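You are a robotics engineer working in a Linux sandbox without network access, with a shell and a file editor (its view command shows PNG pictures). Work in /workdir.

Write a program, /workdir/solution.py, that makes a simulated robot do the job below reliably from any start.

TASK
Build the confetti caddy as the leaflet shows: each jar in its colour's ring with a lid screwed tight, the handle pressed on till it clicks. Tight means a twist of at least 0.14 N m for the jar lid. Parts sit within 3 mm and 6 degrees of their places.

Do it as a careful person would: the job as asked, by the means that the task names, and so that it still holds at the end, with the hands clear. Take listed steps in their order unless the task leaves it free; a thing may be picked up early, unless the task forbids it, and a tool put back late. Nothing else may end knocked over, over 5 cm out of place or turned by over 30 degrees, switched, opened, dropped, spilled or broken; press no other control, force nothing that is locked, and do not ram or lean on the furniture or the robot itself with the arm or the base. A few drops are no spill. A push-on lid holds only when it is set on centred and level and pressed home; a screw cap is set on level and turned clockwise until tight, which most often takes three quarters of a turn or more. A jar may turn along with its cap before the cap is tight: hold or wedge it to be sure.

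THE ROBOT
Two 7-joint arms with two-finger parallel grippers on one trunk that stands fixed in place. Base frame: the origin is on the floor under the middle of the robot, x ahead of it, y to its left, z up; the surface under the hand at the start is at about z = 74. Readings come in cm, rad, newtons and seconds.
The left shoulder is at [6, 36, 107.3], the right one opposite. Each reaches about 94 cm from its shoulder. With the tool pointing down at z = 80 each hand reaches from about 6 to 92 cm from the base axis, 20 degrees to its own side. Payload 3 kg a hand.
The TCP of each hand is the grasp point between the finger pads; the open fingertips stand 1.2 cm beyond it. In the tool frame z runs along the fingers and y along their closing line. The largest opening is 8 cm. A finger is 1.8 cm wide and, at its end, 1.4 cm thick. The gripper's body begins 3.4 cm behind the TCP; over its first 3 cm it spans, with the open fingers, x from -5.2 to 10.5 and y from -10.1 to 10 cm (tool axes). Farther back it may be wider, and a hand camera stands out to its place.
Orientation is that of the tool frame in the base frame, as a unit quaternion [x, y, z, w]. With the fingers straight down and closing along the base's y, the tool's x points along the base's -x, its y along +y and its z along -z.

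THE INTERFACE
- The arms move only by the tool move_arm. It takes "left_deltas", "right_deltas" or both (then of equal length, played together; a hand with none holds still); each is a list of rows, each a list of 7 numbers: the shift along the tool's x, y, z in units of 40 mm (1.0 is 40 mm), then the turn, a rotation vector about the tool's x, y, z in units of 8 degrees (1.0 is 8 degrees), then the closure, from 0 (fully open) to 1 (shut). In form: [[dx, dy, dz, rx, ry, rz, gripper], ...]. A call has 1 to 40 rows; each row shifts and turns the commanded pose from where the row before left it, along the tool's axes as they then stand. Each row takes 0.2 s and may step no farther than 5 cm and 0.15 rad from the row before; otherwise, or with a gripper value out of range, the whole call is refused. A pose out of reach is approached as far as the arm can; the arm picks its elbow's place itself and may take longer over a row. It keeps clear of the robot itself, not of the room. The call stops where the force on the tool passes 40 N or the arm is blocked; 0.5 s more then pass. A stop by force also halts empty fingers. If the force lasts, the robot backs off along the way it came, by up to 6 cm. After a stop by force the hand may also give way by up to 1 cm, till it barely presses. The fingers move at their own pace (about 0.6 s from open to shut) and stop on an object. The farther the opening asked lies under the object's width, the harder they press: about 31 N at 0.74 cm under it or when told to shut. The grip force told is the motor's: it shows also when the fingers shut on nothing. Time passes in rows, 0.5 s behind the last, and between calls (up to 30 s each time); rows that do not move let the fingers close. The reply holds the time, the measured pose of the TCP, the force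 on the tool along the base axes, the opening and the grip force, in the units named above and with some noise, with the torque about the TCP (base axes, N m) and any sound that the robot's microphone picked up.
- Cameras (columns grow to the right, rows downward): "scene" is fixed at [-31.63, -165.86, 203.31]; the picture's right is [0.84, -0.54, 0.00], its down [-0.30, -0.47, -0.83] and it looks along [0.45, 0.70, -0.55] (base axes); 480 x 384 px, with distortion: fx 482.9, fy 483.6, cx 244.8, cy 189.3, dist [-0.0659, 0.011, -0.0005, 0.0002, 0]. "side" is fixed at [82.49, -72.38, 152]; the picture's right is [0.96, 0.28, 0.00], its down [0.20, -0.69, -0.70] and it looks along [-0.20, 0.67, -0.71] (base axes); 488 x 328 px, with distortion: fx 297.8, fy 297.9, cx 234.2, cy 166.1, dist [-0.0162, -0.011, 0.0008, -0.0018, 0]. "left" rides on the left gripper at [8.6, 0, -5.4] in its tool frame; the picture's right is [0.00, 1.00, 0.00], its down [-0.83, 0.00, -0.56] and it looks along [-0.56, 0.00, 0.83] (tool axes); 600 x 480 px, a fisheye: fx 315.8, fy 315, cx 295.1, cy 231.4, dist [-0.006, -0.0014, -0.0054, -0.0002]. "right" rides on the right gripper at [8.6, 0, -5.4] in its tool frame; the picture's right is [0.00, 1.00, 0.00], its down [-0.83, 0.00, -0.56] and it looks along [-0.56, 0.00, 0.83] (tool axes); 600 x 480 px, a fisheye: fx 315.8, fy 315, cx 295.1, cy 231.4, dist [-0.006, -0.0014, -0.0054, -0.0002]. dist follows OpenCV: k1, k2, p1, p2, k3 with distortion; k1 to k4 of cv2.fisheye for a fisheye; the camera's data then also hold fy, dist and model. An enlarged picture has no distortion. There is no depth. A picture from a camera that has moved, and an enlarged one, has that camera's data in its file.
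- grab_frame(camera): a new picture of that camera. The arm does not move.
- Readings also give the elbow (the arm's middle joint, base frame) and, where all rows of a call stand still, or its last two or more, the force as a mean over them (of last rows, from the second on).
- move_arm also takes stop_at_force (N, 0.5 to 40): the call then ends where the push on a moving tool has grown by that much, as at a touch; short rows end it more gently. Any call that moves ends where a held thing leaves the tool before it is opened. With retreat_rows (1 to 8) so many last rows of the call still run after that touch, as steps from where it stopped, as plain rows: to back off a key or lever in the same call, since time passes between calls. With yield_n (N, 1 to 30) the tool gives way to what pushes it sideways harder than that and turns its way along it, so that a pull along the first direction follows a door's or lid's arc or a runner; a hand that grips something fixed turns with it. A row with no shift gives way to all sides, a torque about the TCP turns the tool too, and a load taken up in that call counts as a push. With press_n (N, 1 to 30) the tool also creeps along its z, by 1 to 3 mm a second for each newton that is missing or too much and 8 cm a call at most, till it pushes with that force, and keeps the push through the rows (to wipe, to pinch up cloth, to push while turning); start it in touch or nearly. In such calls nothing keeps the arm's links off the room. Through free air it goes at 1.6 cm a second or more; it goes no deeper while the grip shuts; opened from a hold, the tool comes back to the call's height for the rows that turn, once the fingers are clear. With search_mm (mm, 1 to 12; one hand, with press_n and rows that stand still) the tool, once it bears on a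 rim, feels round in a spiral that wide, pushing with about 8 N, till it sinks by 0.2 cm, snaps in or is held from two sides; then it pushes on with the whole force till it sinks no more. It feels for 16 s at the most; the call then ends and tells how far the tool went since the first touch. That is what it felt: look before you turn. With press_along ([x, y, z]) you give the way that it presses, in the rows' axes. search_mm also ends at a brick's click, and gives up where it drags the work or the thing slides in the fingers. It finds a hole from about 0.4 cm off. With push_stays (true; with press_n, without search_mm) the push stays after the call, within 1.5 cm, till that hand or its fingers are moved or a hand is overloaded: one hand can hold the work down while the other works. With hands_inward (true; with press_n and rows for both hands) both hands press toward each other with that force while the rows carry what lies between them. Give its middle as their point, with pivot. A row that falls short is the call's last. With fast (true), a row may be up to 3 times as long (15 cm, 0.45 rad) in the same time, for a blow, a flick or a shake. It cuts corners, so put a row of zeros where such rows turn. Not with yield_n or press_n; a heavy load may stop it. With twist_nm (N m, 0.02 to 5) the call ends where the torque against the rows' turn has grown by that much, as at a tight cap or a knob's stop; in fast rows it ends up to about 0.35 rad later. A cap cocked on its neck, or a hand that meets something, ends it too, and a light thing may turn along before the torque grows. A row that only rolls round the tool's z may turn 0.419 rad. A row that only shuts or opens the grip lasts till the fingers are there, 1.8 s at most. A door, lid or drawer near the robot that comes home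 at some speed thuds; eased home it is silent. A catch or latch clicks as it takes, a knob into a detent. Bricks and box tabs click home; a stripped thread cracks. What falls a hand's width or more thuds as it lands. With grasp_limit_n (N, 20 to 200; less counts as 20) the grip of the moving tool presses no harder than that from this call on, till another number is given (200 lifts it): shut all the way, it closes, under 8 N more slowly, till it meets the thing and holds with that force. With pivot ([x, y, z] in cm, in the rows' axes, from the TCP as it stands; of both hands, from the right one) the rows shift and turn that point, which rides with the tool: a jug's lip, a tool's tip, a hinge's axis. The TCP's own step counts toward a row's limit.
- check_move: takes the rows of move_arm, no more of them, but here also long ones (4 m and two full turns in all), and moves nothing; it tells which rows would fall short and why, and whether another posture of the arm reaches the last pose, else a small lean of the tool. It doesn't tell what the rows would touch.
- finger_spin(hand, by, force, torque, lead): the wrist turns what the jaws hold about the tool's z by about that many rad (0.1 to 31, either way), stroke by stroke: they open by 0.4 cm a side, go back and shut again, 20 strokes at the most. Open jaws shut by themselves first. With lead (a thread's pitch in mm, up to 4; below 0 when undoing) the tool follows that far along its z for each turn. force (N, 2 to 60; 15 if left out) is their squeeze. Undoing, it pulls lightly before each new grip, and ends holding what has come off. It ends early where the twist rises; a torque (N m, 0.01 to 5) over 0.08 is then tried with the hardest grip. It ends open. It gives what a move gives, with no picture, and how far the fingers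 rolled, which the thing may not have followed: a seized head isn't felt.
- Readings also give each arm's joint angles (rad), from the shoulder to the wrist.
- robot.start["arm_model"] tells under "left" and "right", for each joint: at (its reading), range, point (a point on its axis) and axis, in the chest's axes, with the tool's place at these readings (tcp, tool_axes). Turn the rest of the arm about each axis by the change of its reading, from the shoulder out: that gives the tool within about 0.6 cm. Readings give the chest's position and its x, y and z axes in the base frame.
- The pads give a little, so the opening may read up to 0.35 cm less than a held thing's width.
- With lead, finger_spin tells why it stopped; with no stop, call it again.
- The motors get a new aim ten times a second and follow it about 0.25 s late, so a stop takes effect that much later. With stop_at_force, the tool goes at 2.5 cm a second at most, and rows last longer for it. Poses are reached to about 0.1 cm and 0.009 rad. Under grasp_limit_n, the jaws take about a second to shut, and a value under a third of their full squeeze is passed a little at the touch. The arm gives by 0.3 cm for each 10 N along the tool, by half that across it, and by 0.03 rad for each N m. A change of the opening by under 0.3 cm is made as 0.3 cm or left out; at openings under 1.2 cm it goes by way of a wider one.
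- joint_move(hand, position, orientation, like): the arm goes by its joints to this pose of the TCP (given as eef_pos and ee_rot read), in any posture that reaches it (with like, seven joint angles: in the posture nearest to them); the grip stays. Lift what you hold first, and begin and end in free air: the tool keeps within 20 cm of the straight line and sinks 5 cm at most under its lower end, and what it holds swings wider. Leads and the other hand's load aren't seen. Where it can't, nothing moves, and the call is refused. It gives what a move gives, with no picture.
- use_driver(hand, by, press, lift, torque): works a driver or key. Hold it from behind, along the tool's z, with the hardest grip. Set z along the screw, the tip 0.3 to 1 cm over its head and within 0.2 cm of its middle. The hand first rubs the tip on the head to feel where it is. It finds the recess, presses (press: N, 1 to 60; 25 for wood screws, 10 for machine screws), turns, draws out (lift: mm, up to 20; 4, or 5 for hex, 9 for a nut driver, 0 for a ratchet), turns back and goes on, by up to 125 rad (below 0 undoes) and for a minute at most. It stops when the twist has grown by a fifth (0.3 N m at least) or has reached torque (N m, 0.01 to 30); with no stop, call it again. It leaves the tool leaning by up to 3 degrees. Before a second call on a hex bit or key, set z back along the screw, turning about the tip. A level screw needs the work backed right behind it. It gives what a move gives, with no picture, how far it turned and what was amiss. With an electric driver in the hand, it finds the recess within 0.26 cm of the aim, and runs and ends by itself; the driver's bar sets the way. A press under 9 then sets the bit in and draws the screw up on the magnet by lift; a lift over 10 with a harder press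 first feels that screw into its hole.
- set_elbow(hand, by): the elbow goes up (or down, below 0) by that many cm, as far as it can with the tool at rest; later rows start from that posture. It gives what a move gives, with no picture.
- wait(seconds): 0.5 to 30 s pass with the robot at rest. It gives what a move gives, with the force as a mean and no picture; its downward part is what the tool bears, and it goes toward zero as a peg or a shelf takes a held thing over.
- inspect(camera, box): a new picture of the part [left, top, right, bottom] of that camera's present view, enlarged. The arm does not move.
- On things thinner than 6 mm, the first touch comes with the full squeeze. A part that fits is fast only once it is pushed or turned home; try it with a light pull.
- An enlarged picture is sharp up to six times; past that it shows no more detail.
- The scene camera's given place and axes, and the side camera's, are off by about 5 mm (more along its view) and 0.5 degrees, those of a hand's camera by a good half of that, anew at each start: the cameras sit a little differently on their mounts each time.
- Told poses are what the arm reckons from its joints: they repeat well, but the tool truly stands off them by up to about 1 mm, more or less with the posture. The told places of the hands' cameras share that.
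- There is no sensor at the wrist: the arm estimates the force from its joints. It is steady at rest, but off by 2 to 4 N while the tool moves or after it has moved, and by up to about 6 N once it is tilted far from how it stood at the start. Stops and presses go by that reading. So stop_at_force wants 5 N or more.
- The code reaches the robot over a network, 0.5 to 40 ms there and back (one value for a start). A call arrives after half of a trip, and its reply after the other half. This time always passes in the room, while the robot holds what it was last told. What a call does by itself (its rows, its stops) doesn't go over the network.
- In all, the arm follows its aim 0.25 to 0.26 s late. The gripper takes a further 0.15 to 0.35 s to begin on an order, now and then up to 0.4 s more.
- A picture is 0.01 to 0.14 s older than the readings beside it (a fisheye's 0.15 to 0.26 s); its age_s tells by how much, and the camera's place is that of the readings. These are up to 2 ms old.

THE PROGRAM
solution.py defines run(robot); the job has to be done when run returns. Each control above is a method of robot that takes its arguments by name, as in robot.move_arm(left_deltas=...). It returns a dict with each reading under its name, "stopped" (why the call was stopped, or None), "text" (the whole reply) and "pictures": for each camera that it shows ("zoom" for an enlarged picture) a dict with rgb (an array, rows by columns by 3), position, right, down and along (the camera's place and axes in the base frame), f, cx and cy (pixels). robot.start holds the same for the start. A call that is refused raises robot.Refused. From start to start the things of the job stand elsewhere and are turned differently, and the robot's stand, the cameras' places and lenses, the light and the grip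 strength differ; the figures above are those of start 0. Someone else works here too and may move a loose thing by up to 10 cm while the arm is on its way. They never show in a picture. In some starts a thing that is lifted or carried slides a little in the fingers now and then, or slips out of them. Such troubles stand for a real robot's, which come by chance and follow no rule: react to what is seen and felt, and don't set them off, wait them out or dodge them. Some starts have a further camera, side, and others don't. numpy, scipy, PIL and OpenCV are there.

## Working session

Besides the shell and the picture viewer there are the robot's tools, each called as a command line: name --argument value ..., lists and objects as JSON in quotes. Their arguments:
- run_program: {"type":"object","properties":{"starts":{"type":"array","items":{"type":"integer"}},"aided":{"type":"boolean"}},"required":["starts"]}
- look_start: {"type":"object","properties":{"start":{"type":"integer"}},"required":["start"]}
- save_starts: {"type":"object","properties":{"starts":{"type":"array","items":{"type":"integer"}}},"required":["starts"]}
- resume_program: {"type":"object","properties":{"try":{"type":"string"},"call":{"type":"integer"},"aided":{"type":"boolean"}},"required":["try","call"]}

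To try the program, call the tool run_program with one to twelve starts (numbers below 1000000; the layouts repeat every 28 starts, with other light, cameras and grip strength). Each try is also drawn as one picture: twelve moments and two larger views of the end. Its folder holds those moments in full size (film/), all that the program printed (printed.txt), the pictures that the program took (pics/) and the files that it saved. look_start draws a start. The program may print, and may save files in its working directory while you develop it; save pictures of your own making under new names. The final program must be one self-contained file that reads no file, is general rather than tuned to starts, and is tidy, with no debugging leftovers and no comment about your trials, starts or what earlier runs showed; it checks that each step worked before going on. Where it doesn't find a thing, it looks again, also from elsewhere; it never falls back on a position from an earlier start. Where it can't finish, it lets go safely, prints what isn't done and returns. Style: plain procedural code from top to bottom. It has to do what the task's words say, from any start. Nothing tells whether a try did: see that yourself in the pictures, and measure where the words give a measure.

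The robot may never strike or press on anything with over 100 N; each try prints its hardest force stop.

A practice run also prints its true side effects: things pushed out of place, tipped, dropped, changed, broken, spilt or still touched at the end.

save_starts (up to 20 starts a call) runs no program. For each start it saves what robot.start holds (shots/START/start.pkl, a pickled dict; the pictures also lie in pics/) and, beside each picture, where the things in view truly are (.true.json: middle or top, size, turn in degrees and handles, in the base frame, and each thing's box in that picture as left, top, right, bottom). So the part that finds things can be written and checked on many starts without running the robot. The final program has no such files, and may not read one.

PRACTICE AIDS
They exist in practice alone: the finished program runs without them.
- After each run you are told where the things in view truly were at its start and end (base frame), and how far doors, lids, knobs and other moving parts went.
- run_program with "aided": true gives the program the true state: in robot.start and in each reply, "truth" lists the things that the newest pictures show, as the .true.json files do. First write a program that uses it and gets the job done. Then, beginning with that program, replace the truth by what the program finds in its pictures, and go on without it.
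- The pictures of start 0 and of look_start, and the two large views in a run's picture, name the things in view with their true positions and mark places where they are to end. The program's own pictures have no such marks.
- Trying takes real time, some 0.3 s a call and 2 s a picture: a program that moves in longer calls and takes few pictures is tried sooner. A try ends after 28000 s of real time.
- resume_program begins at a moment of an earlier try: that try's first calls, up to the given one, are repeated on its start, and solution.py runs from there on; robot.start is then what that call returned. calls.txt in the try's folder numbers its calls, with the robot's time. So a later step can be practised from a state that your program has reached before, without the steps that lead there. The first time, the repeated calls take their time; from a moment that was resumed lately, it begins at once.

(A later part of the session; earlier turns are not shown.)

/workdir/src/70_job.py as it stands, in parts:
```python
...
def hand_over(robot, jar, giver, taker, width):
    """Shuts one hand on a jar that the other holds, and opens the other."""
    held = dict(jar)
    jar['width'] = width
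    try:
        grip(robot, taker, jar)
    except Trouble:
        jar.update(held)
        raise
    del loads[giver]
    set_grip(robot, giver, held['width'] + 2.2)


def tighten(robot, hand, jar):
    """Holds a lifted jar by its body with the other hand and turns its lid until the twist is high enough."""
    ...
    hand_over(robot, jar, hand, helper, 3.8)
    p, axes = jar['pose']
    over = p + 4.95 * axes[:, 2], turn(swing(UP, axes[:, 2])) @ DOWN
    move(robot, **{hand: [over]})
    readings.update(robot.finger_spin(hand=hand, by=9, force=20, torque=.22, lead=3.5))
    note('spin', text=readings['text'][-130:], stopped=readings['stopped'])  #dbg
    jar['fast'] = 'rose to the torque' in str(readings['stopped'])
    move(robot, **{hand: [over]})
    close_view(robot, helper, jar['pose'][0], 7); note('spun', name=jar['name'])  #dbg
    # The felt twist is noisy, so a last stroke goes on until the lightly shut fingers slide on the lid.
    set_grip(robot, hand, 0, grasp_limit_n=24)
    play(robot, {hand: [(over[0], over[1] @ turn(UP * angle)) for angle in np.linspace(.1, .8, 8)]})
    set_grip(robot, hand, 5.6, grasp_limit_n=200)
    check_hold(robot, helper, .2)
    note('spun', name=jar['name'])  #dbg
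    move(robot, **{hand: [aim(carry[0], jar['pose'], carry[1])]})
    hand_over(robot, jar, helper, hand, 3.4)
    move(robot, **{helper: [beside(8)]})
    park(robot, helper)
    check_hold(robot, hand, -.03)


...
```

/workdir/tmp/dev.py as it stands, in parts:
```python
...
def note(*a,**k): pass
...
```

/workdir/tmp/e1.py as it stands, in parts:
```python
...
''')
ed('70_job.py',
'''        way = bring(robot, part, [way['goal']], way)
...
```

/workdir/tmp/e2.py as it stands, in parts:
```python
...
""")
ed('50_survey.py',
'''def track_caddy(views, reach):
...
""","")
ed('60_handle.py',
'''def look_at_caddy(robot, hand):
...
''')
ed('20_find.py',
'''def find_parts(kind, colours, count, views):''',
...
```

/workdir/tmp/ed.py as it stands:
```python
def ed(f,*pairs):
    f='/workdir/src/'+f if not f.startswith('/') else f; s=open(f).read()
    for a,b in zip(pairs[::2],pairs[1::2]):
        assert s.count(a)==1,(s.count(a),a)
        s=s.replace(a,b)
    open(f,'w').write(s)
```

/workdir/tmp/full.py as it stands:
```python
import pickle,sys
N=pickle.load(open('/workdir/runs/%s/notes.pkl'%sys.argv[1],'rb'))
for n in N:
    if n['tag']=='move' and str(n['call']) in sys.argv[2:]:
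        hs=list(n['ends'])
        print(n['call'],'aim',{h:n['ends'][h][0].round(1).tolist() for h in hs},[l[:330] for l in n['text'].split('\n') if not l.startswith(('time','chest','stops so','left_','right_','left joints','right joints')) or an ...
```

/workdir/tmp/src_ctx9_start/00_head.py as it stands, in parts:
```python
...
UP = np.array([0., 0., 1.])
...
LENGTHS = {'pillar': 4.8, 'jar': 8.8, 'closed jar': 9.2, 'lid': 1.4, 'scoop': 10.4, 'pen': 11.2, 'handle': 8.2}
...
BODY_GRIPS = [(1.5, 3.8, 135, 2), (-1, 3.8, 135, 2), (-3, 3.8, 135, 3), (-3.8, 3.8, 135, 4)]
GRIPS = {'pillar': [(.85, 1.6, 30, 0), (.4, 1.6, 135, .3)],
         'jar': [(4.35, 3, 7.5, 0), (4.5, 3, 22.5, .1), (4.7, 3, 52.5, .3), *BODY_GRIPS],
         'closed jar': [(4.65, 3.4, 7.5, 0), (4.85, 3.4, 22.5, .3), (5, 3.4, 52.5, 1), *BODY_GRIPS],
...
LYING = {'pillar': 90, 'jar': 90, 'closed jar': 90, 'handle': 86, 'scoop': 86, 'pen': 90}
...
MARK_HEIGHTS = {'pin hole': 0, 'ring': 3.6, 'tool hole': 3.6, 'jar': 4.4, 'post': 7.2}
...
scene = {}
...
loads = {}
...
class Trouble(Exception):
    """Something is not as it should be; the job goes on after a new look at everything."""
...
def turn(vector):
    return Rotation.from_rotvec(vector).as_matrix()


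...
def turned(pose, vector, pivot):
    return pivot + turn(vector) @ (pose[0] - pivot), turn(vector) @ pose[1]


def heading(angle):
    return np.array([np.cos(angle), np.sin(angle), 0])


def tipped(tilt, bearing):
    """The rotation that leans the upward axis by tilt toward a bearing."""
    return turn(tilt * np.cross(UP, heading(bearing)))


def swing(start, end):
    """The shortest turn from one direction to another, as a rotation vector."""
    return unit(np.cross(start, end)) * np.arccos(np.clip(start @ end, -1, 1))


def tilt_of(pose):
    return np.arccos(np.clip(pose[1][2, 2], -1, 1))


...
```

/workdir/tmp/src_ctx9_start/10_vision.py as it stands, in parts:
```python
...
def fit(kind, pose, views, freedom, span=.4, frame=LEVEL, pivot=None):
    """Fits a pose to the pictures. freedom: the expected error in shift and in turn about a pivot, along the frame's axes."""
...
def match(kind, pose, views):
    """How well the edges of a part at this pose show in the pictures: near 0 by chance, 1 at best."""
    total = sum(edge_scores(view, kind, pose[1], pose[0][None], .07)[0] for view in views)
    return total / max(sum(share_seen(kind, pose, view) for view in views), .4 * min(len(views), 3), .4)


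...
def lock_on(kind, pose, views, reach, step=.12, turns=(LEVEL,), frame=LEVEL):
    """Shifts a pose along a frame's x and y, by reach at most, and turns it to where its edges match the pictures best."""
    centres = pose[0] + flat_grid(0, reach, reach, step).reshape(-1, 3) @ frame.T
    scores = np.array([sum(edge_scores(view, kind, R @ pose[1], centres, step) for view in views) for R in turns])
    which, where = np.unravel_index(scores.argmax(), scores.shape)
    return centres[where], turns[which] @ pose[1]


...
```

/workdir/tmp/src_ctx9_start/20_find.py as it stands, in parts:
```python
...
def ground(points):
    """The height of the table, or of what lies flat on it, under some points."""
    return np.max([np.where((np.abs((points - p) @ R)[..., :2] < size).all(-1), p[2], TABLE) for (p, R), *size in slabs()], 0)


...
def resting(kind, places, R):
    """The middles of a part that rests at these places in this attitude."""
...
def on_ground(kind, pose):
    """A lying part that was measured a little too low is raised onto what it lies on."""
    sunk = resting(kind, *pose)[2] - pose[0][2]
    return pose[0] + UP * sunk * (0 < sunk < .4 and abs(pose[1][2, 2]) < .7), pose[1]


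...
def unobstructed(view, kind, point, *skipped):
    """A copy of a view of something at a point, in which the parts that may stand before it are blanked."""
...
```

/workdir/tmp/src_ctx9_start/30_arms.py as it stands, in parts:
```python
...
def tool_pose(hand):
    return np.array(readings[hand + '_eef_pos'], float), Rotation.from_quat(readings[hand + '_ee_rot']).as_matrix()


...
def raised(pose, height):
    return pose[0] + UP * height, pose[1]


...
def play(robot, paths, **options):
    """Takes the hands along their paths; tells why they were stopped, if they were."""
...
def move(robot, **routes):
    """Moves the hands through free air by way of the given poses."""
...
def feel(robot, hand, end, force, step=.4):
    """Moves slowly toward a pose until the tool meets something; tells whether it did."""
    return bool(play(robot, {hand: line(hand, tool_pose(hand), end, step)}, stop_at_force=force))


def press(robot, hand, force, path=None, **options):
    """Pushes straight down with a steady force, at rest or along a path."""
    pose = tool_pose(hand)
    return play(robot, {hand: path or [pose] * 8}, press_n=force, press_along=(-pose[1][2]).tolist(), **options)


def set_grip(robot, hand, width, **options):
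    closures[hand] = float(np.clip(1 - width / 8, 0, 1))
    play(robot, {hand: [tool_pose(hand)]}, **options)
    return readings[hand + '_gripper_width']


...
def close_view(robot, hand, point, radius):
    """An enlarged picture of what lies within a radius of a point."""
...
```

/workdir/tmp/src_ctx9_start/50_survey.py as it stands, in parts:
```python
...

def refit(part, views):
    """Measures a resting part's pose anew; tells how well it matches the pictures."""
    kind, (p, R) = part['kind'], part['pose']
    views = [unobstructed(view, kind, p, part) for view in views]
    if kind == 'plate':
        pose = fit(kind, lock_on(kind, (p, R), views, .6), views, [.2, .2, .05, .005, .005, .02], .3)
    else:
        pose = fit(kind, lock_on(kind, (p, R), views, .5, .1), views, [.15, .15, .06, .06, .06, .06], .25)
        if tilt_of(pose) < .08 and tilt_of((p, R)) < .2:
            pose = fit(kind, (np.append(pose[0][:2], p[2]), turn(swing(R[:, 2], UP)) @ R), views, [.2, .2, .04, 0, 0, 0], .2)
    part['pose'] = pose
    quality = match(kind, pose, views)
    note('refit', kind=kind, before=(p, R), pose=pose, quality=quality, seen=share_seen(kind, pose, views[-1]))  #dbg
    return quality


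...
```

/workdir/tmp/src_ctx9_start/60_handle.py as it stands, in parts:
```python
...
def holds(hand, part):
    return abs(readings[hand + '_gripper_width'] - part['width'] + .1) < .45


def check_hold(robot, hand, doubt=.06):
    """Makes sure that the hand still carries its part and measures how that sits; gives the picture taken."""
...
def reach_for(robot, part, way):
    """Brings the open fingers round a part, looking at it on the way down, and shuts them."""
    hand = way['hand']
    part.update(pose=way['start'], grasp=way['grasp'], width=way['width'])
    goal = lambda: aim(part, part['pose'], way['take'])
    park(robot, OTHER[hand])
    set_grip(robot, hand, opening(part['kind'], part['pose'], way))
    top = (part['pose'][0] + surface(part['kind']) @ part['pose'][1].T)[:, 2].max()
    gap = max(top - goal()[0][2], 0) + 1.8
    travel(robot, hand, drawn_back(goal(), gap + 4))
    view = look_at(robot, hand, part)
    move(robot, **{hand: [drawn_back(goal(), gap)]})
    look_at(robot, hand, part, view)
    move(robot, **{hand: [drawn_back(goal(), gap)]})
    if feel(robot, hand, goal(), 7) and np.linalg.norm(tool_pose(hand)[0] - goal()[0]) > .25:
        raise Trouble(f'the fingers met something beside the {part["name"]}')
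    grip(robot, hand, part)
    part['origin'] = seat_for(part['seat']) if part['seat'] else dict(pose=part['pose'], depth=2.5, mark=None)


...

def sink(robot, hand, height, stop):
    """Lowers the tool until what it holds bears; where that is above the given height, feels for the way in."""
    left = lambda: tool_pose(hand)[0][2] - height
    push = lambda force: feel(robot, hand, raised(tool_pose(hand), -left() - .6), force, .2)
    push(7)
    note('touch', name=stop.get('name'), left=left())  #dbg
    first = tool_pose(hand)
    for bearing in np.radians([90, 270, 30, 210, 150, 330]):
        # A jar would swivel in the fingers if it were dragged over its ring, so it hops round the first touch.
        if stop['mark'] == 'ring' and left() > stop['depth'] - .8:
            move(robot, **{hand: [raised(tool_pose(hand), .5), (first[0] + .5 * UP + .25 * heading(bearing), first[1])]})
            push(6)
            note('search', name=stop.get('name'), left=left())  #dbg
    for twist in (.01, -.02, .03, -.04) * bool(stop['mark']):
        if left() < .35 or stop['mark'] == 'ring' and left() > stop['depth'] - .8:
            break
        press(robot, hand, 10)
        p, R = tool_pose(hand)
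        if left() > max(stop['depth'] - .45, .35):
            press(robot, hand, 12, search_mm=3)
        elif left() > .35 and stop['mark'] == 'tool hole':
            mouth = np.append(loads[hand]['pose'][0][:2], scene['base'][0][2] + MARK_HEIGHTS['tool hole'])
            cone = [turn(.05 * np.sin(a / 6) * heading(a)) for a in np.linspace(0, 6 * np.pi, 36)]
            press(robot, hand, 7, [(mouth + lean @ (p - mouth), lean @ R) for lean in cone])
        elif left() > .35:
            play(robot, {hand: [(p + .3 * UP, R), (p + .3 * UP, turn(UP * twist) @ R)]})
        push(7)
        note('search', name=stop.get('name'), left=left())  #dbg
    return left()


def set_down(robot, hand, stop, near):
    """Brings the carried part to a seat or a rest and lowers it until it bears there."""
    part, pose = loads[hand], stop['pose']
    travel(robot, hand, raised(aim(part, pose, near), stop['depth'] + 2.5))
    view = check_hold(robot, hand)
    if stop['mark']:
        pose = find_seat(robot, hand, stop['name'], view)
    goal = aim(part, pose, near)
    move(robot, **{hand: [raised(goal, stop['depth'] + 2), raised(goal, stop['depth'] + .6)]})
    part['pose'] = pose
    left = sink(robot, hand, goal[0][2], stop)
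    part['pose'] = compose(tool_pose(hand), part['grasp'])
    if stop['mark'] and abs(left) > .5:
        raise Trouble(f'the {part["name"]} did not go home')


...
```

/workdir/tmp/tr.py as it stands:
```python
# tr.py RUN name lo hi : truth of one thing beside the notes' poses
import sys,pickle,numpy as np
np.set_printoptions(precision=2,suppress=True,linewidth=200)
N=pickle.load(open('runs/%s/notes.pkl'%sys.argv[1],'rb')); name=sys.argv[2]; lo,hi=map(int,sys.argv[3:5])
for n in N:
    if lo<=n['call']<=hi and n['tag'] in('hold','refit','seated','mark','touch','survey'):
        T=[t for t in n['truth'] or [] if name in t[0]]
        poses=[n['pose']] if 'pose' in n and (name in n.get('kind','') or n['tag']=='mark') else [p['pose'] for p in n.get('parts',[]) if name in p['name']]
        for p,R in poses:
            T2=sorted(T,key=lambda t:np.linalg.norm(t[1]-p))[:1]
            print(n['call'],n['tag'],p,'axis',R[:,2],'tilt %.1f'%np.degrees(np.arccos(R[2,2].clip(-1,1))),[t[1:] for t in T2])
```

```bash
cd /workdir && f() { python tmp/notes.py "$@" | grep -v "neighbour\|caddy" | cut -c1-190; }; f 033_start22 104 200 | grep -v " move "; python tmp/tr.py 033_start22 pillar 104 200 | grep -v "78.[01]" | cut -c1-150; echo; f 033_start24 48 72;  python tmp/tr.py 033_start24 pillar 48 100 | cut -c1-150; f 033_start24 445 455; f 033_start20 48 56
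```

```text
104 187s search pillar 3 left -0.09
107 190s refit pillar d[-0.03  0.    0.01] 0.4° q0.55 seen1.00 pic49 err[ 0.13 -0.07  0.09]
107 190s seated pillar 3 d[ 0.04 -0.   -0.09] 0.0° err[ 0.09 -0.07  0.18]
107 190s done name=pillar 3
107 190s way pillar left cost 21.8 18/-104>2/-89 to None arc 2 h0.1
111 210s refit pillar d[-0.09  0.03  0.05] 1.1° q0.75 seen1.00 pic51 err[ 0.02 -0.06  0.08]
113 212s refit pillar d[ 0.01 -0.    0.03] 0.5° q0.74 seen1.00 pic52 err[ 0.04 -0.06  0.11]
117 217s trouble text=the fingers missed the pillar
144 243s refit pillar d[ 0.01  0.02 -0.01] 0.0° q0.56 seen1.00 pic64 err[-0.07  0.03  0.18]
144 243s refit pillar d[0.03 0.05 0.01] 0.0° q0.52 seen1.00 pic64 err[ 0.03 -0.02  0.21]
144 243s refit pillar d[ 0.01  0.03 -0.01] 0.0° q0.56 seen1.00 pic64 err[ 0.01 -0.05  0.19]
144 243s survey [63.81  0.42 76.8 ] pillar* pillar* pillar* plate scoop pen pink j blue j green  gold j white  silver lid lid lid lid lid lid handle pillar
144 243s way pillar left cost 21.6 19/-104>3/-89 to None arc 2 h0.2
149 285s refit pillar d[0.09 0.03 0.  ] 2.2° q0.74 seen1.00 pic66 err[-0.02 -0.04  0.09]
151 286s refit pillar d[-0.   -0.02 -0.04] 0.6° q0.71 seen1.00 pic67 err[-0.03 -0.06  0.04]
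155 292s trouble text=the fingers missed the pillar
182 318s refit pillar d[-0.04 -0.03  0.01] 0.0° q0.53 seen1.00 pic79 err[-0.1  -0.02  0.18]
182 318s refit pillar d[-0.01  0.04  0.01] 0.0° q0.53 seen1.00 pic79 err[-0.01 -0.04  0.19]
182 318s refit pillar d[-0.01  0.01 -0.  ] 0.0° q0.57 seen1.00 pic79 err[-0.02  0.01  0.18]
182 318s survey [63.92  0.41 76.78] pillar* pillar* pillar* plate scoop pen pink j blue j green  gold j white  silver lid lid lid lid lid lid handle pillar
182 318s way pillar left cost 21.2 11/-16>12/-179 to None arc 1 h-1.3
187 356s refit pillar d[ 0.07  0.04 -0.  ] 0.5° q0.75 seen1.00 pic81 err[-0.05 -0.01  0.3 ]
189 358s refit pillar d[ 0.02  0.01 -0.02] 0.1° q0.74 seen1.00 pic82 err[-0.02  0.    0.28]
194 366s hold pillar d[-0.04 -0.04 -0.04] 0.6° q0.68 seen0.66 pic83 err[-0.06  0.    0.26] [0.5  0.68 0.79 0.72 0.71 0.67]
197 375s hold pillar d[0. 0. 0.] 0.0° q0.76 seen0.71 pic84 err[0.07 0.09 0.3 ] [0.76 0.84 0.82 0.82 0.74 0.83]
199 379s touch None left 0.24
111 refit [41.42 42.14 74.88] axis [-0.98  0.21 -0.02] tilt 91.1 [([41.4, 42.2, 74.8], 77.0, 90)]
113 refit [41.44 42.14 74.91] axis [-0.98  0.21 -0.01] tilt 90.7 [([41.4, 42.2, 74.8], 77.0, 90)]
144 survey [41.69 42.03 74.88] axis [-0.97  0.26  0.03] tilt 88.4 [([41.8, 42.1, 74.8], 76.0, 90)]
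149 refit [41.78 42.06 74.89] axis [-0.97  0.24 -0.  ] tilt 90.2 [([41.8, 42.1, 74.8], 76.0, 90)]
151 refit [41.77 42.04 74.84] axis [-0.97  0.23 -0.01] tilt 90.6 [([41.8, 42.1, 74.8], 76.0, 90)]
182 survey [41.89 41.95 75.11] axis [ 0.96 -0.27  0.02] tilt 88.9 [([42.0, 42.0, 74.8], 74.0, 90)]
187 refit [41.95 41.99 75.1 ] axis [ 0.96 -0.28  0.01] tilt 89.5 [([42.0, 42.0, 74.8], 74.0, 90)]
189 refit [41.98 42.   75.08] axis [ 0.96 -0.28  0.01] tilt 89.5 [([42.0, 42.0, 74.8], 74.0, 90)]
194 hold [41.94 42.   81.06] axis [ 0.96 -0.28 -0.  ] tilt 90.1 [([42.0, 42.0, 80.8], 74.0, 90)]
197 hold [ 52.87 -23.61  78.2 ] axis [-1.  0.  0.] tilt 89.8 [([52.8, -23.7, 77.9], -89.0, 90)]

49 58s survey [63.83  5.4  76.61] plate scoop pen pink j blue j green  gold j white  silver lid lid lid lid lid lid handle pillar pillar pillar pillar
49 58s way pillar left cost 1.9 22/-135>22/74 to pillar 1 arc 4 h1.1
54 100s refit pillar d[0.09 0.06 0.01] 0.0° q0.73 seen1.00 pic30 err[ 0.03 -0.02 -0.04]
56 101s refit pillar d[-0.   -0.02  0.02] 0.0° q0.79 seen1.00 pic31 err[ 0.03 -0.05 -0.02]
61 110s hold pillar d[-0.01  0.01  0.03] 0.4° q0.60 seen0.67 pic32 err[0.02 0.01 0.03] [0.56 0.6  0.61 0.62 0.62 0.6 ]
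64 122s hold pillar d[0. 0. 0.] 0.0° q0.66 seen0.65 pic33 err[-0.04 -0.24 -0.02] [0.66 0.61 0.69 0.68 0.67 0.64]
65 122s mark pin hole d[-0.04  0.03  0.  ] 0.0° q0.98 seen1.00 pic34
67 127s move {'left': [0.06, -0.05, 0.56]} {'stop_at_force': 7} stopped in row 13 (left hand): the force on the tool changed by as much as was asked; the 
67 127s touch pillar 1 left -0.04
70 129s refit pillar d[-0.49 -0.02 -0.  ] 0.2° q0.28 seen1.00 pic35 err[-0.54 -0.32  0.  ]
70 129s trouble text=the pillar did not stay where it was put
49 survey [59.02 34.09 77.2 ] axis [0. 0. 1.] tilt 0.0 [([59.1, 34.2, 77.2], -150.0, 0)]
49 survey [52.54 27.51 77.15] axis [0. 0. 1.] tilt 0.0 [([52.6, 27.6, 77.2], -162.0, 0)]
49 survey [55.85 43.69 77.47] axis [0. 0. 1.] tilt 0.0 [([55.9, 43.8, 77.5], -90.0, 0)]
49 survey [51.04 33.05 75.61] axis [-1.    0.08 -0.01] tilt 90.3 [([51.1, 33.2, 75.6], -95.0, 90)]
54 refit [52.63 27.58 77.16] axis [0. 0. 1.] tilt 0.0 [([52.6, 27.6, 77.2], -162.0, 0)]
56 refit [52.63 27.55 77.18] axis [0. 0. 1.] tilt 0.0 [([52.6, 27.6, 77.2], -162.0, 0)]
61 hold [52.62 27.61 83.23] axis [-0.   -0.01  1.  ] tilt 0.4 [([52.6, 27.6, 83.2], -162.0, 0)]
64 hold [68.46 -4.34 81.58] axis [-0.  0.  1.] tilt 0.3 [([68.5, -4.1, 81.6], 48.0, 0)]
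65 mark [68.28 -4.51 76.64] axis [0. 0. 1.] tilt 0.0 [([68.5, -4.1, 81.6], 48.0, 0)]
70 refit [67.86 -4.52 78.1 ] axis [ 0. -0.  1.] tilt 0.0 [([68.4, -4.2, 78.1], 48.0, 0)]
96 survey [59.02 34.07 77.19] axis [0. 0. 1.] tilt 0.0 [([59.1, 34.2, 77.2], -150.0, 0)]
96 survey [68.3  -4.4  78.07] axis [0. 0. 1.] tilt 0.0 [([68.4, -4.2, 78.1], 48.0, 0)]
96 survey [55.87 43.69 77.47] axis [0. 0. 1.] tilt 0.0 [([55.9, 43.8, 77.5], -90.0, 0)]
96 survey [51.05 33.03 75.62] axis [-1.    0.09 -0.02] tilt 90.9 [([51.1, 33.2, 75.6], -95.0, 90)]
446 929s move {'right': [0.07, -0.05, 0.65]} {'stop_at_force': 7} stopped in row 27 (right hand): the force on the tool changed by as much as was asked; the
446 929s touch blue jar left 0.05
449 931s refit closed jar d[0.05 0.02 0.03] 0.2° q0.79 seen1.00 pic159 err[0.05 0.01 0.14]
449 931s seated blue jar d[ 0.14 -0.07  0.08] 0.0° err[-0.09  0.08  0.06]
449 931s done name=blue lid
449 931s way lid left cost 1.1 0/-59>0/-29 to green lid arc 21 h0.7
454 945s refit lid d[0.61 0.1  0.01] 0.6° q0.41 seen1.00 pic161
454 945s trouble text=the lid is not where it was
48 58s survey [78.81 10.48 76.51] plate scoop pen pink j blue j green  gold j silver white  lid lid lid lid lid lid handle pillar pillar pillar pillar
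48 58s way lid right cost 1.6 0/-45>0/0 to None arc 6 h0.8
53 88s refit lid d[0.14 0.12 0.02] 0.0° q0.87 seen1.00 pic30 err[-0.02  0.07 -0.07]
55 89s refit lid d[0.01 0.01 0.02] 0.0° q0.44 seen1.00 pic31
55 89s trouble text=the lid is not where it was
```

```bash
cd /workdir; python tmp/full.py 033_start22 115 116 153 154 | cut -c1-330
```

```text
115 aim {'left': [41.3, 42.0, 76.2]} ['left_eef_pos: [41.29, 42.09, 76.16]', 'left_ee_rot: [0.767, 0.62, -0.087, 0.137]', 'left_ft_force: [-1.0, 0.1, 1.7]', 'left_gripper_width: 5.5', 'left_joint angles: [-0.565, 0.326, 0.377, 2.698, 0.895, 0.265, -2.868]']
116 aim {'left': [41.3, 42.1, 76.2]} ['left_eef_pos: [41.25, 42.14, 76.26]', 'left_ee_rot: [0.768, 0.62, -0.083, 0.138]', 'left_ft_force: [-2.4, 0.4, 2.8]', 'left_gripper_width: 3.86', 'left_joint angles: [-0.574, 0.325, 0.387, 2.702, 0.913, 0.258, -2.885]']
153 aim {'left': [41.6, 42.0, 76.1]} ['left_eef_pos: [41.52, 42.06, 76.14]', 'left_ee_rot: [0.766, 0.619, -0.078, 0.156]', 'left_ft_force: [-0.5, 1.3, 1.4]', 'left_gripper_width: 5.47', 'left_joint angles: [0.661, 0.456, -0.773, 2.635, 1.443, 0.663, -3.217]']
154 aim {'left': [41.5, 42.1, 76.1]} ['left_eef_pos: [41.47, 42.08, 76.19]', 'left_ee_rot: [0.768, 0.617, -0.078, 0.155]', 'left_ft_force: [-3.7, 1.9, 3.8]', 'left_gripper_width: 3.84', 'left_joint angles: [0.663, 0.454, -0.775, 2.635, 1.436, 0.661, -3.215]']
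```

```bash
cd /workdir && cat > tmp/e9a.py <<'E'
exec(open('tmp/ed.py').read())
ed('00_head.py', "[(4.35, 3, 7.5, 0), (4.5, 3, 22.5, .1), (4.7, 3, 52.5, .3), *BODY_GRIPS]", "[(4.4, 3, 7.5, 0), (4.58, 3, 22.5, .1), (4.8, 3, 52.5, .3), *BODY_GRIPS]")
ed('20_find.py', '''    """A lying part that was measured a little too low is raised onto what it lies on."""
    sunk = resting(kind, *pose)[2] - pose[0][2]
    return pose[0] + UP * sunk * (0 < sunk < .4 and abs(pose[1][2, 2]) < .7), pose[1]
''', '''    """A part that was measured a little too low is raised onto what it rests on."""
    sunk = resting(kind, *pose)[2] - pose[0][2]
    return pose[0] + UP * sunk * (0 < sunk < .4), pose[1]


def lies_flat(kind, pose):
    """Whether a part lies on its side on even ground, as nearly as its pose can be measured."""
    if kind not in LYING or abs(tilt_of(pose) - np.radians(LYING[kind])) > .1:
        return False
    heights = ground(pose[0] + np.outer([-.45, .45], LENGTHS[kind] * pose[1][:, 2]))
    return heights[0] == heights[1] and abs(resting(kind, *pose)[2] - pose[0][2]) < .4
''')
ed('50_survey.py', '''def refit(part, views):
    """Measures a resting part's pose anew; tells how well it matches the pictures."""
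    kind, (p, R) = part['kind'], part['pose']
    views = [unobstructed(view, kind, p, part) for view in views]
    if kind == 'plate':
        pose = fit(kind, lock_on(kind, (p, R), views, .6), views, [.2, .2, .05, .005, .005, .02], .3)
    else:
        pose = fit(kind, lock_on(kind, (p, R), views, .5, .1), views, [.15, .15, .06, .06, .06, .06], .25)
        if tilt_of(pose) < .08 and tilt_of((p, R)) < .2:
            pose = fit(kind, (np.append(pose[0][:2], p[2]), turn(swing(R[:, 2], UP)) @ R), views, [.2, .2, .04, 0, 0, 0], .2)
    part['pose'] = pose
    quality = match(kind, pose, views)
''', '''def fit_resting(kind, start, views):
    """Fits a resting part to the pictures; one that nearly stands upright or lies flat is taken to do so exactly."""
    if kind == 'plate':
        return fit(kind, start, views, [.2, .2, .05, .005, .005, .02], .3)
    p, R = pose = fit(kind, start, views, [.15, .15, .06, .06, .06, .06], .25)
    if tilt_of(pose) < .08 and tilt_of(start) < .2:
        pose = fit(kind, (np.append(p[:2], start[0][2]), turn(swing(R[:, 2], UP)) @ R), views, [.2, .2, .04, 0, 0, 0], .2)
    elif lies_flat(kind, pose):
        R = tipped(np.radians(LYING[kind]) - tilt_of(pose), np.arctan2(R[1, 2], R[0, 2])) @ R
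        pose = fit(kind, (resting(kind, p, R), R), views, [.2, .2, .04, 0, 0, .06], .2)
    return pose


def refit(part, views):
    """Measures a resting part's pose anew; tells how well it matches the pictures."""
    kind, (p, R) = part['kind'], part['pose']
    views = [unobstructed(view, kind, p, part) for view in views]
    fits = [fit_resting(kind, start, views) for start in ((p, R), lock_on(kind, (p, R), views, .5, .1))]
    quality, pose = max(((match(kind, pose, views), pose) for pose in fits), key=lambda found: found[0])
    part['pose'] = pose = on_ground(kind, pose)
''')
s=open('src/60_handle.py').read()
i=s.index('def sink('); j=s.index('def set_down(')
s=s[:i]+'''def sink(robot, hand, height, stop):
    """Lowers the tool until what it holds bears; where that is above the given height, feels for the way in."""
    left = lambda: tool_pose(hand)[0][2] - height
    push = lambda force: feel(robot, hand, raised(tool_pose(hand), -left() - .6), force, .2)

    def hop(blocked, count, shifted):
        # A long part would swivel in the fingers if it were dragged, so it hops outward from the first touch.
        first = tool_pose(hand)
        for k in range(1, count + 1):
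            if left() > blocked:
                move(robot, **{hand: [raised(tool_pose(hand), .5), raised(shifted(first, np.sqrt(k) * heading(2.4 * k)), .5)]})
                push(6)
                note('search', name=stop.get('name'), left=left())  #dbg

    push(7)
    note('touch', name=stop.get('name'), left=left())  #dbg
    if stop['mark'] == 'ring':
        hop(stop['depth'] - .8, 12, lambda pose, way: (pose[0] + .15 * way, pose[1]))
    for twist in (.01, -.02, .03, -.04) * (stop['depth'] > 0):
        if left() < .35 or stop['mark'] == 'ring' and left() > stop['depth'] - .8:
            break
        press(robot, hand, 10)
        p, R = tool_pose(hand)
        if left() > max(stop['depth'] - .45, .35):
            press(robot, hand, 12, search_mm=3)
        elif left() > .35 and stop['mark'] == 'tool hole':
            mouth = np.append(loads[hand]['pose'][0][:2], scene['base'][0][2] + MARK_HEIGHTS['tool hole'])
            hop(.35, 18, lambda pose, way: turned(pose, .022 * way, mouth))
            break
        elif left() > .35:
            play(robot, {hand: [(p + .3 * UP, R), (p + .3 * UP, turn(UP * twist) @ R)]})
        push(7)
        note('search', name=stop.get('name'), left=left())  #dbg
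    return left()


'''+s[j:]
open('src/60_handle.py','w').write(s)
ed('60_handle.py', "    if stop['mark'] and abs(left) > .5:\n", "    if left > .5 or stop['mark'] and left < -.5:\n",
 "depth=2.5, mark=None)", "depth=2.2, mark=None)")
ed('70_job.py', '''    set_grip(robot, giver, held['width'] + 2.2)
''', '''    set_grip(robot, giver, held['width'] + 2.2)
    if not holds(taker, jar):
        raise Trouble(f'the {jar["name"]} has slipped out of the {taker} hand')
''', '''    check_hold(robot, helper, .2)
    note('spun', name=jar['name'])  #dbg
''', '''    close_view(robot, helper, jar['pose'][0], 7); note('spun', name=jar['name'])  #dbg
''')
E
python tmp/e9a.py && ./mk.sh && cat tmp/dev.py | head -80
```

```text
1734 solution.py
import sys,glob,json,numpy as np,cv2,time
from scipy.spatial.transform import Rotation
np.set_printoptions(precision=3,suppress=True,linewidth=200)
def loadp(path):
    c=json.load(open(path[:-4]+'.json')); c['dist']=np.array(c.get('dist',[])); c['rgb']=cv2.imread(path)[:,:,::-1].copy(); return c
def save(p,rgb): cv2.imwrite(p,np.ascontiguousarray(np.clip(rgb,0,255).astype(np.uint8)[:,:,::-1]))
def grid(ims,cols,size=None):
    if size: ims=[cv2.resize(i,size,interpolation=cv2.INTER_CUBIC) for i in ims]
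    ims=list(ims)
    while len(ims)%cols: ims.append(ims[0]*0)
    return np.vstack([np.hstack(ims[i:i+cols]) for i in range(0,len(ims),cols)])
UP=np.array([0.,0,1]); HANDS=('left','right')
def turn(v): return Rotation.from_rotvec(v).as_matrix()
def unit(v): return v/(np.linalg.norm(v,axis=-1,keepdims=True)+1e-12)
def overlay(v,items,c=None,rad=None,size=500,flip=True):
    im=np.float32(v['rgb']); k=size/max(im.shape[:2]); o=np.zeros(2)
    if c is not None:
        u=project(v,np.array(c,float)); r=rad/np.linalg.norm(c-v['eye'])*v['f'][0]; k=size/2/r; o=u-r
    im=cv2.warpAffine(im,np.array([[k,0,-k*o[0]],[0,k,-k*o[1]]],float),(size,size),flags=cv2.INTER_CUBIC)
    for kind,ps in items:
        for u in (project(v,edges(kind,ps,v,.15)[0])-o)*k:
            if abs(u).max()<5000: cv2.circle(im,tuple(int(x*16) for x in u),13,(0,255,0) if kind!='jar' else (255,0,0),-1,cv2.LINE_AA,4)
    return im[::-1,::-1].copy() if flip else im
def load_src(*names):
    for f in sorted(glob.glob('src/*.py')):
        if not names or any(n in f for n in names): exec(compile(open(f).read(),f,'exec'),globals())
def survey017(d):
    L=json.load(open(d+'log.json')); scene.clear(); parts.clear(); mounts.update(left=np.zeros(6),right=np.zeros(6))
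    W=[make_view(loadp(f),'left' if 'left' in f else 'right',8) for f in sorted(glob.glob(d+'pics/*_left.png')+glob.glob(d+'pics/*_right.png'))]
    Z=[make_view(loadp(f),HANDS[i//3],8) for i,f in enumerate(sorted(glob.glob(d+'pics/*zoom.png')))]
    return L['truth'],W,Z
import pickle,os
def survey(d,cache=True):
    L=json.load(open(d+'log.json')); scene.clear(); parts.clear(); mounts.update(left=np.zeros(6),right=np.zeros(6))
    W=[make_view(loadp(f),'left' if 'left' in f else 'right',8) for f in sorted(glob.glob(d+'pics/*_left.png')+glob.glob(d+'pics/*_right.png'))]
    zs=sorted(glob.glob(d+'pics/*zoom.png'))
    Z=[make_view(loadp(f),HANDS[i//3],8) for i,f in enumerate(zs[-6:])]
    X=[make_view(loadp(f),'right',8) for f in zs[:-6]]
    if cache and os.path.exists(d+'cal.pkl'):
        m,base,mat=pickle.load(open(d+'cal.pkl','rb')); mounts.update(m)
    else:
        mat,s=find_slab('mat',W[4:6],np.array([65,0]),45,75,np.radians(np.arange(-12,13,2)))
        base,s2=find_slab('base',W[4:6],mat[0],17,44,np.radians(np.arange(-12,13,2)))
        base=lock_on('base',base,W[4:8],2,.25,turn(np.arange(-.3,.31,.02)[:,None]*UP))
        base,n=calibrate(W[2:]+Z,base); base,n=calibrate(W[2:]+Z,base)
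        mat=lock_on('mat',(mat[0],base[1]),W[2:10],2,.25); mat=fit('mat',mat,W[2:10],[1,1,0,0,0,.01])
        pickle.dump((dict(mounts),base,mat),open(d+'cal.pkl','wb'))
    for v in W+Z+X: apply_mount(v)
    scene.update(base=base,mat=mat); scene['first mat']=mat
    return L['truth'],W,Z,X
SURVEYS=sorted(glob.glob('runs/01[78]_start*/'),key=lambda d:int(d.split('start')[1][:-1]))
def why(part,pose,n=4,ways=None):
    blocks=obstacles(part); res=[]
    for way in ways or grasps(part['kind']):
        P,Rs=tool_choices(pose,way['grasp']); pts,needs=hand_points(opening(part['kind'],pose,way))
        for hand in HANDS:
            be,_=shortfalls(hand,P,Rs,blocks)
            for a in np.flatnonzero(be<3):
                pl=P[a]+pts@Rs[a].T; sp=distances(pl,blocks)-needs; i=sp.argmin()
                res.append((min(sp[i],-be[a]),hand,way,Rs[a],be[a],sp[i],pts[i],pl[i]))
    for m,hand,w,R,be,sp,pt,pl in sorted(res,key=lambda r:-r[0])[:n]:
        j=np.argmin([distances(pl,[b]) for b in blocks]); g=w['grasp']
        print('   %.2f %s h%.1f w%.1f+%.1f pen %.1f tilt %d yaw %d beyond %.1f spare %.2f pt %s'%(m,hand,-(g[0]-UP*.25)@g[1][:,2],w['width'],w['play'],w['penalty'],np.degrees(np.arccos(min(1,-R[2,2]))),np.degrees(np.arctan2(-R[1,0],-R[0,0])),be,sp,pt.round(1)),'obst',(blocks[j,:2]-scene['base'][0][:2]).round(1),blocks[j,6])
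desc=lambda R:'%d/%d'%(np.degrees(np.arccos(min(1,-R[2,2]))),np.degrees(np.arctan2(-R[1,0],-R[0,0])))
def way_text(w): return w and '%s %.1f %s>%s to %s h%.1f w%.1f+%.1f'%(w['hand'],w['cost'],desc(w['take']),desc(w['give']),w['stop'].get('name') or ('up' if w['stop']['pose'][1][2,2]>.9 else 'lie'),-(w['grasp'][0]-.25*UP)@w['grasp'][1][:,2],w['width'],w['play'])
def notes(d): return pickle.load(open('runs/%s/notes.pkl'%d,'rb'))
def pics(d): return [f for f in sorted(glob.glob('runs/%s/pics/*.png'%d),key=lambda f:(int(os.path.basename(f).split('_')[0]),f)) if not os.path.basename(f).startswith('000_')]
def picture(d,i,hand=None,width=8):
    f=pics(d)[i-1]; return make_view(loadp(f),hand or ('left' if 'left' in f else 'right'),width)
def replay_survey(d,k=0):
    n=[n for n in notes(d) if n['tag']=='survey'][k]; scene.clear(); scene.update(n['scene']); scene.setdefault('first mat',[m for m in notes(d) if m['tag']=='survey'][0]['scene']['mat']); mounts.update(n['mounts']); parts[:]=n['parts']
    return n,[picture(d,i) for i in range(n['picture']-n.get('views',12)+1,n['picture']+1)]
LOG=[]
def note(*a,**k): pass
def any_view(d,i,N,width=None):
    f=pics(d)[i-1]; pic=loadp(f); tools={}; widths=dict(left=8,right=8); import re
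    c=min([m['call'] for m in N if m.get('picture',0)>=i] or [10**9])
    for n in N:
        if n['tag']=='move' and n['call']<=c:
            tools.update(n['tools']); widths={h:float(re.search(h+'_gripper_width: (.*)',n['text'])[1]) for h in HANDS}
```

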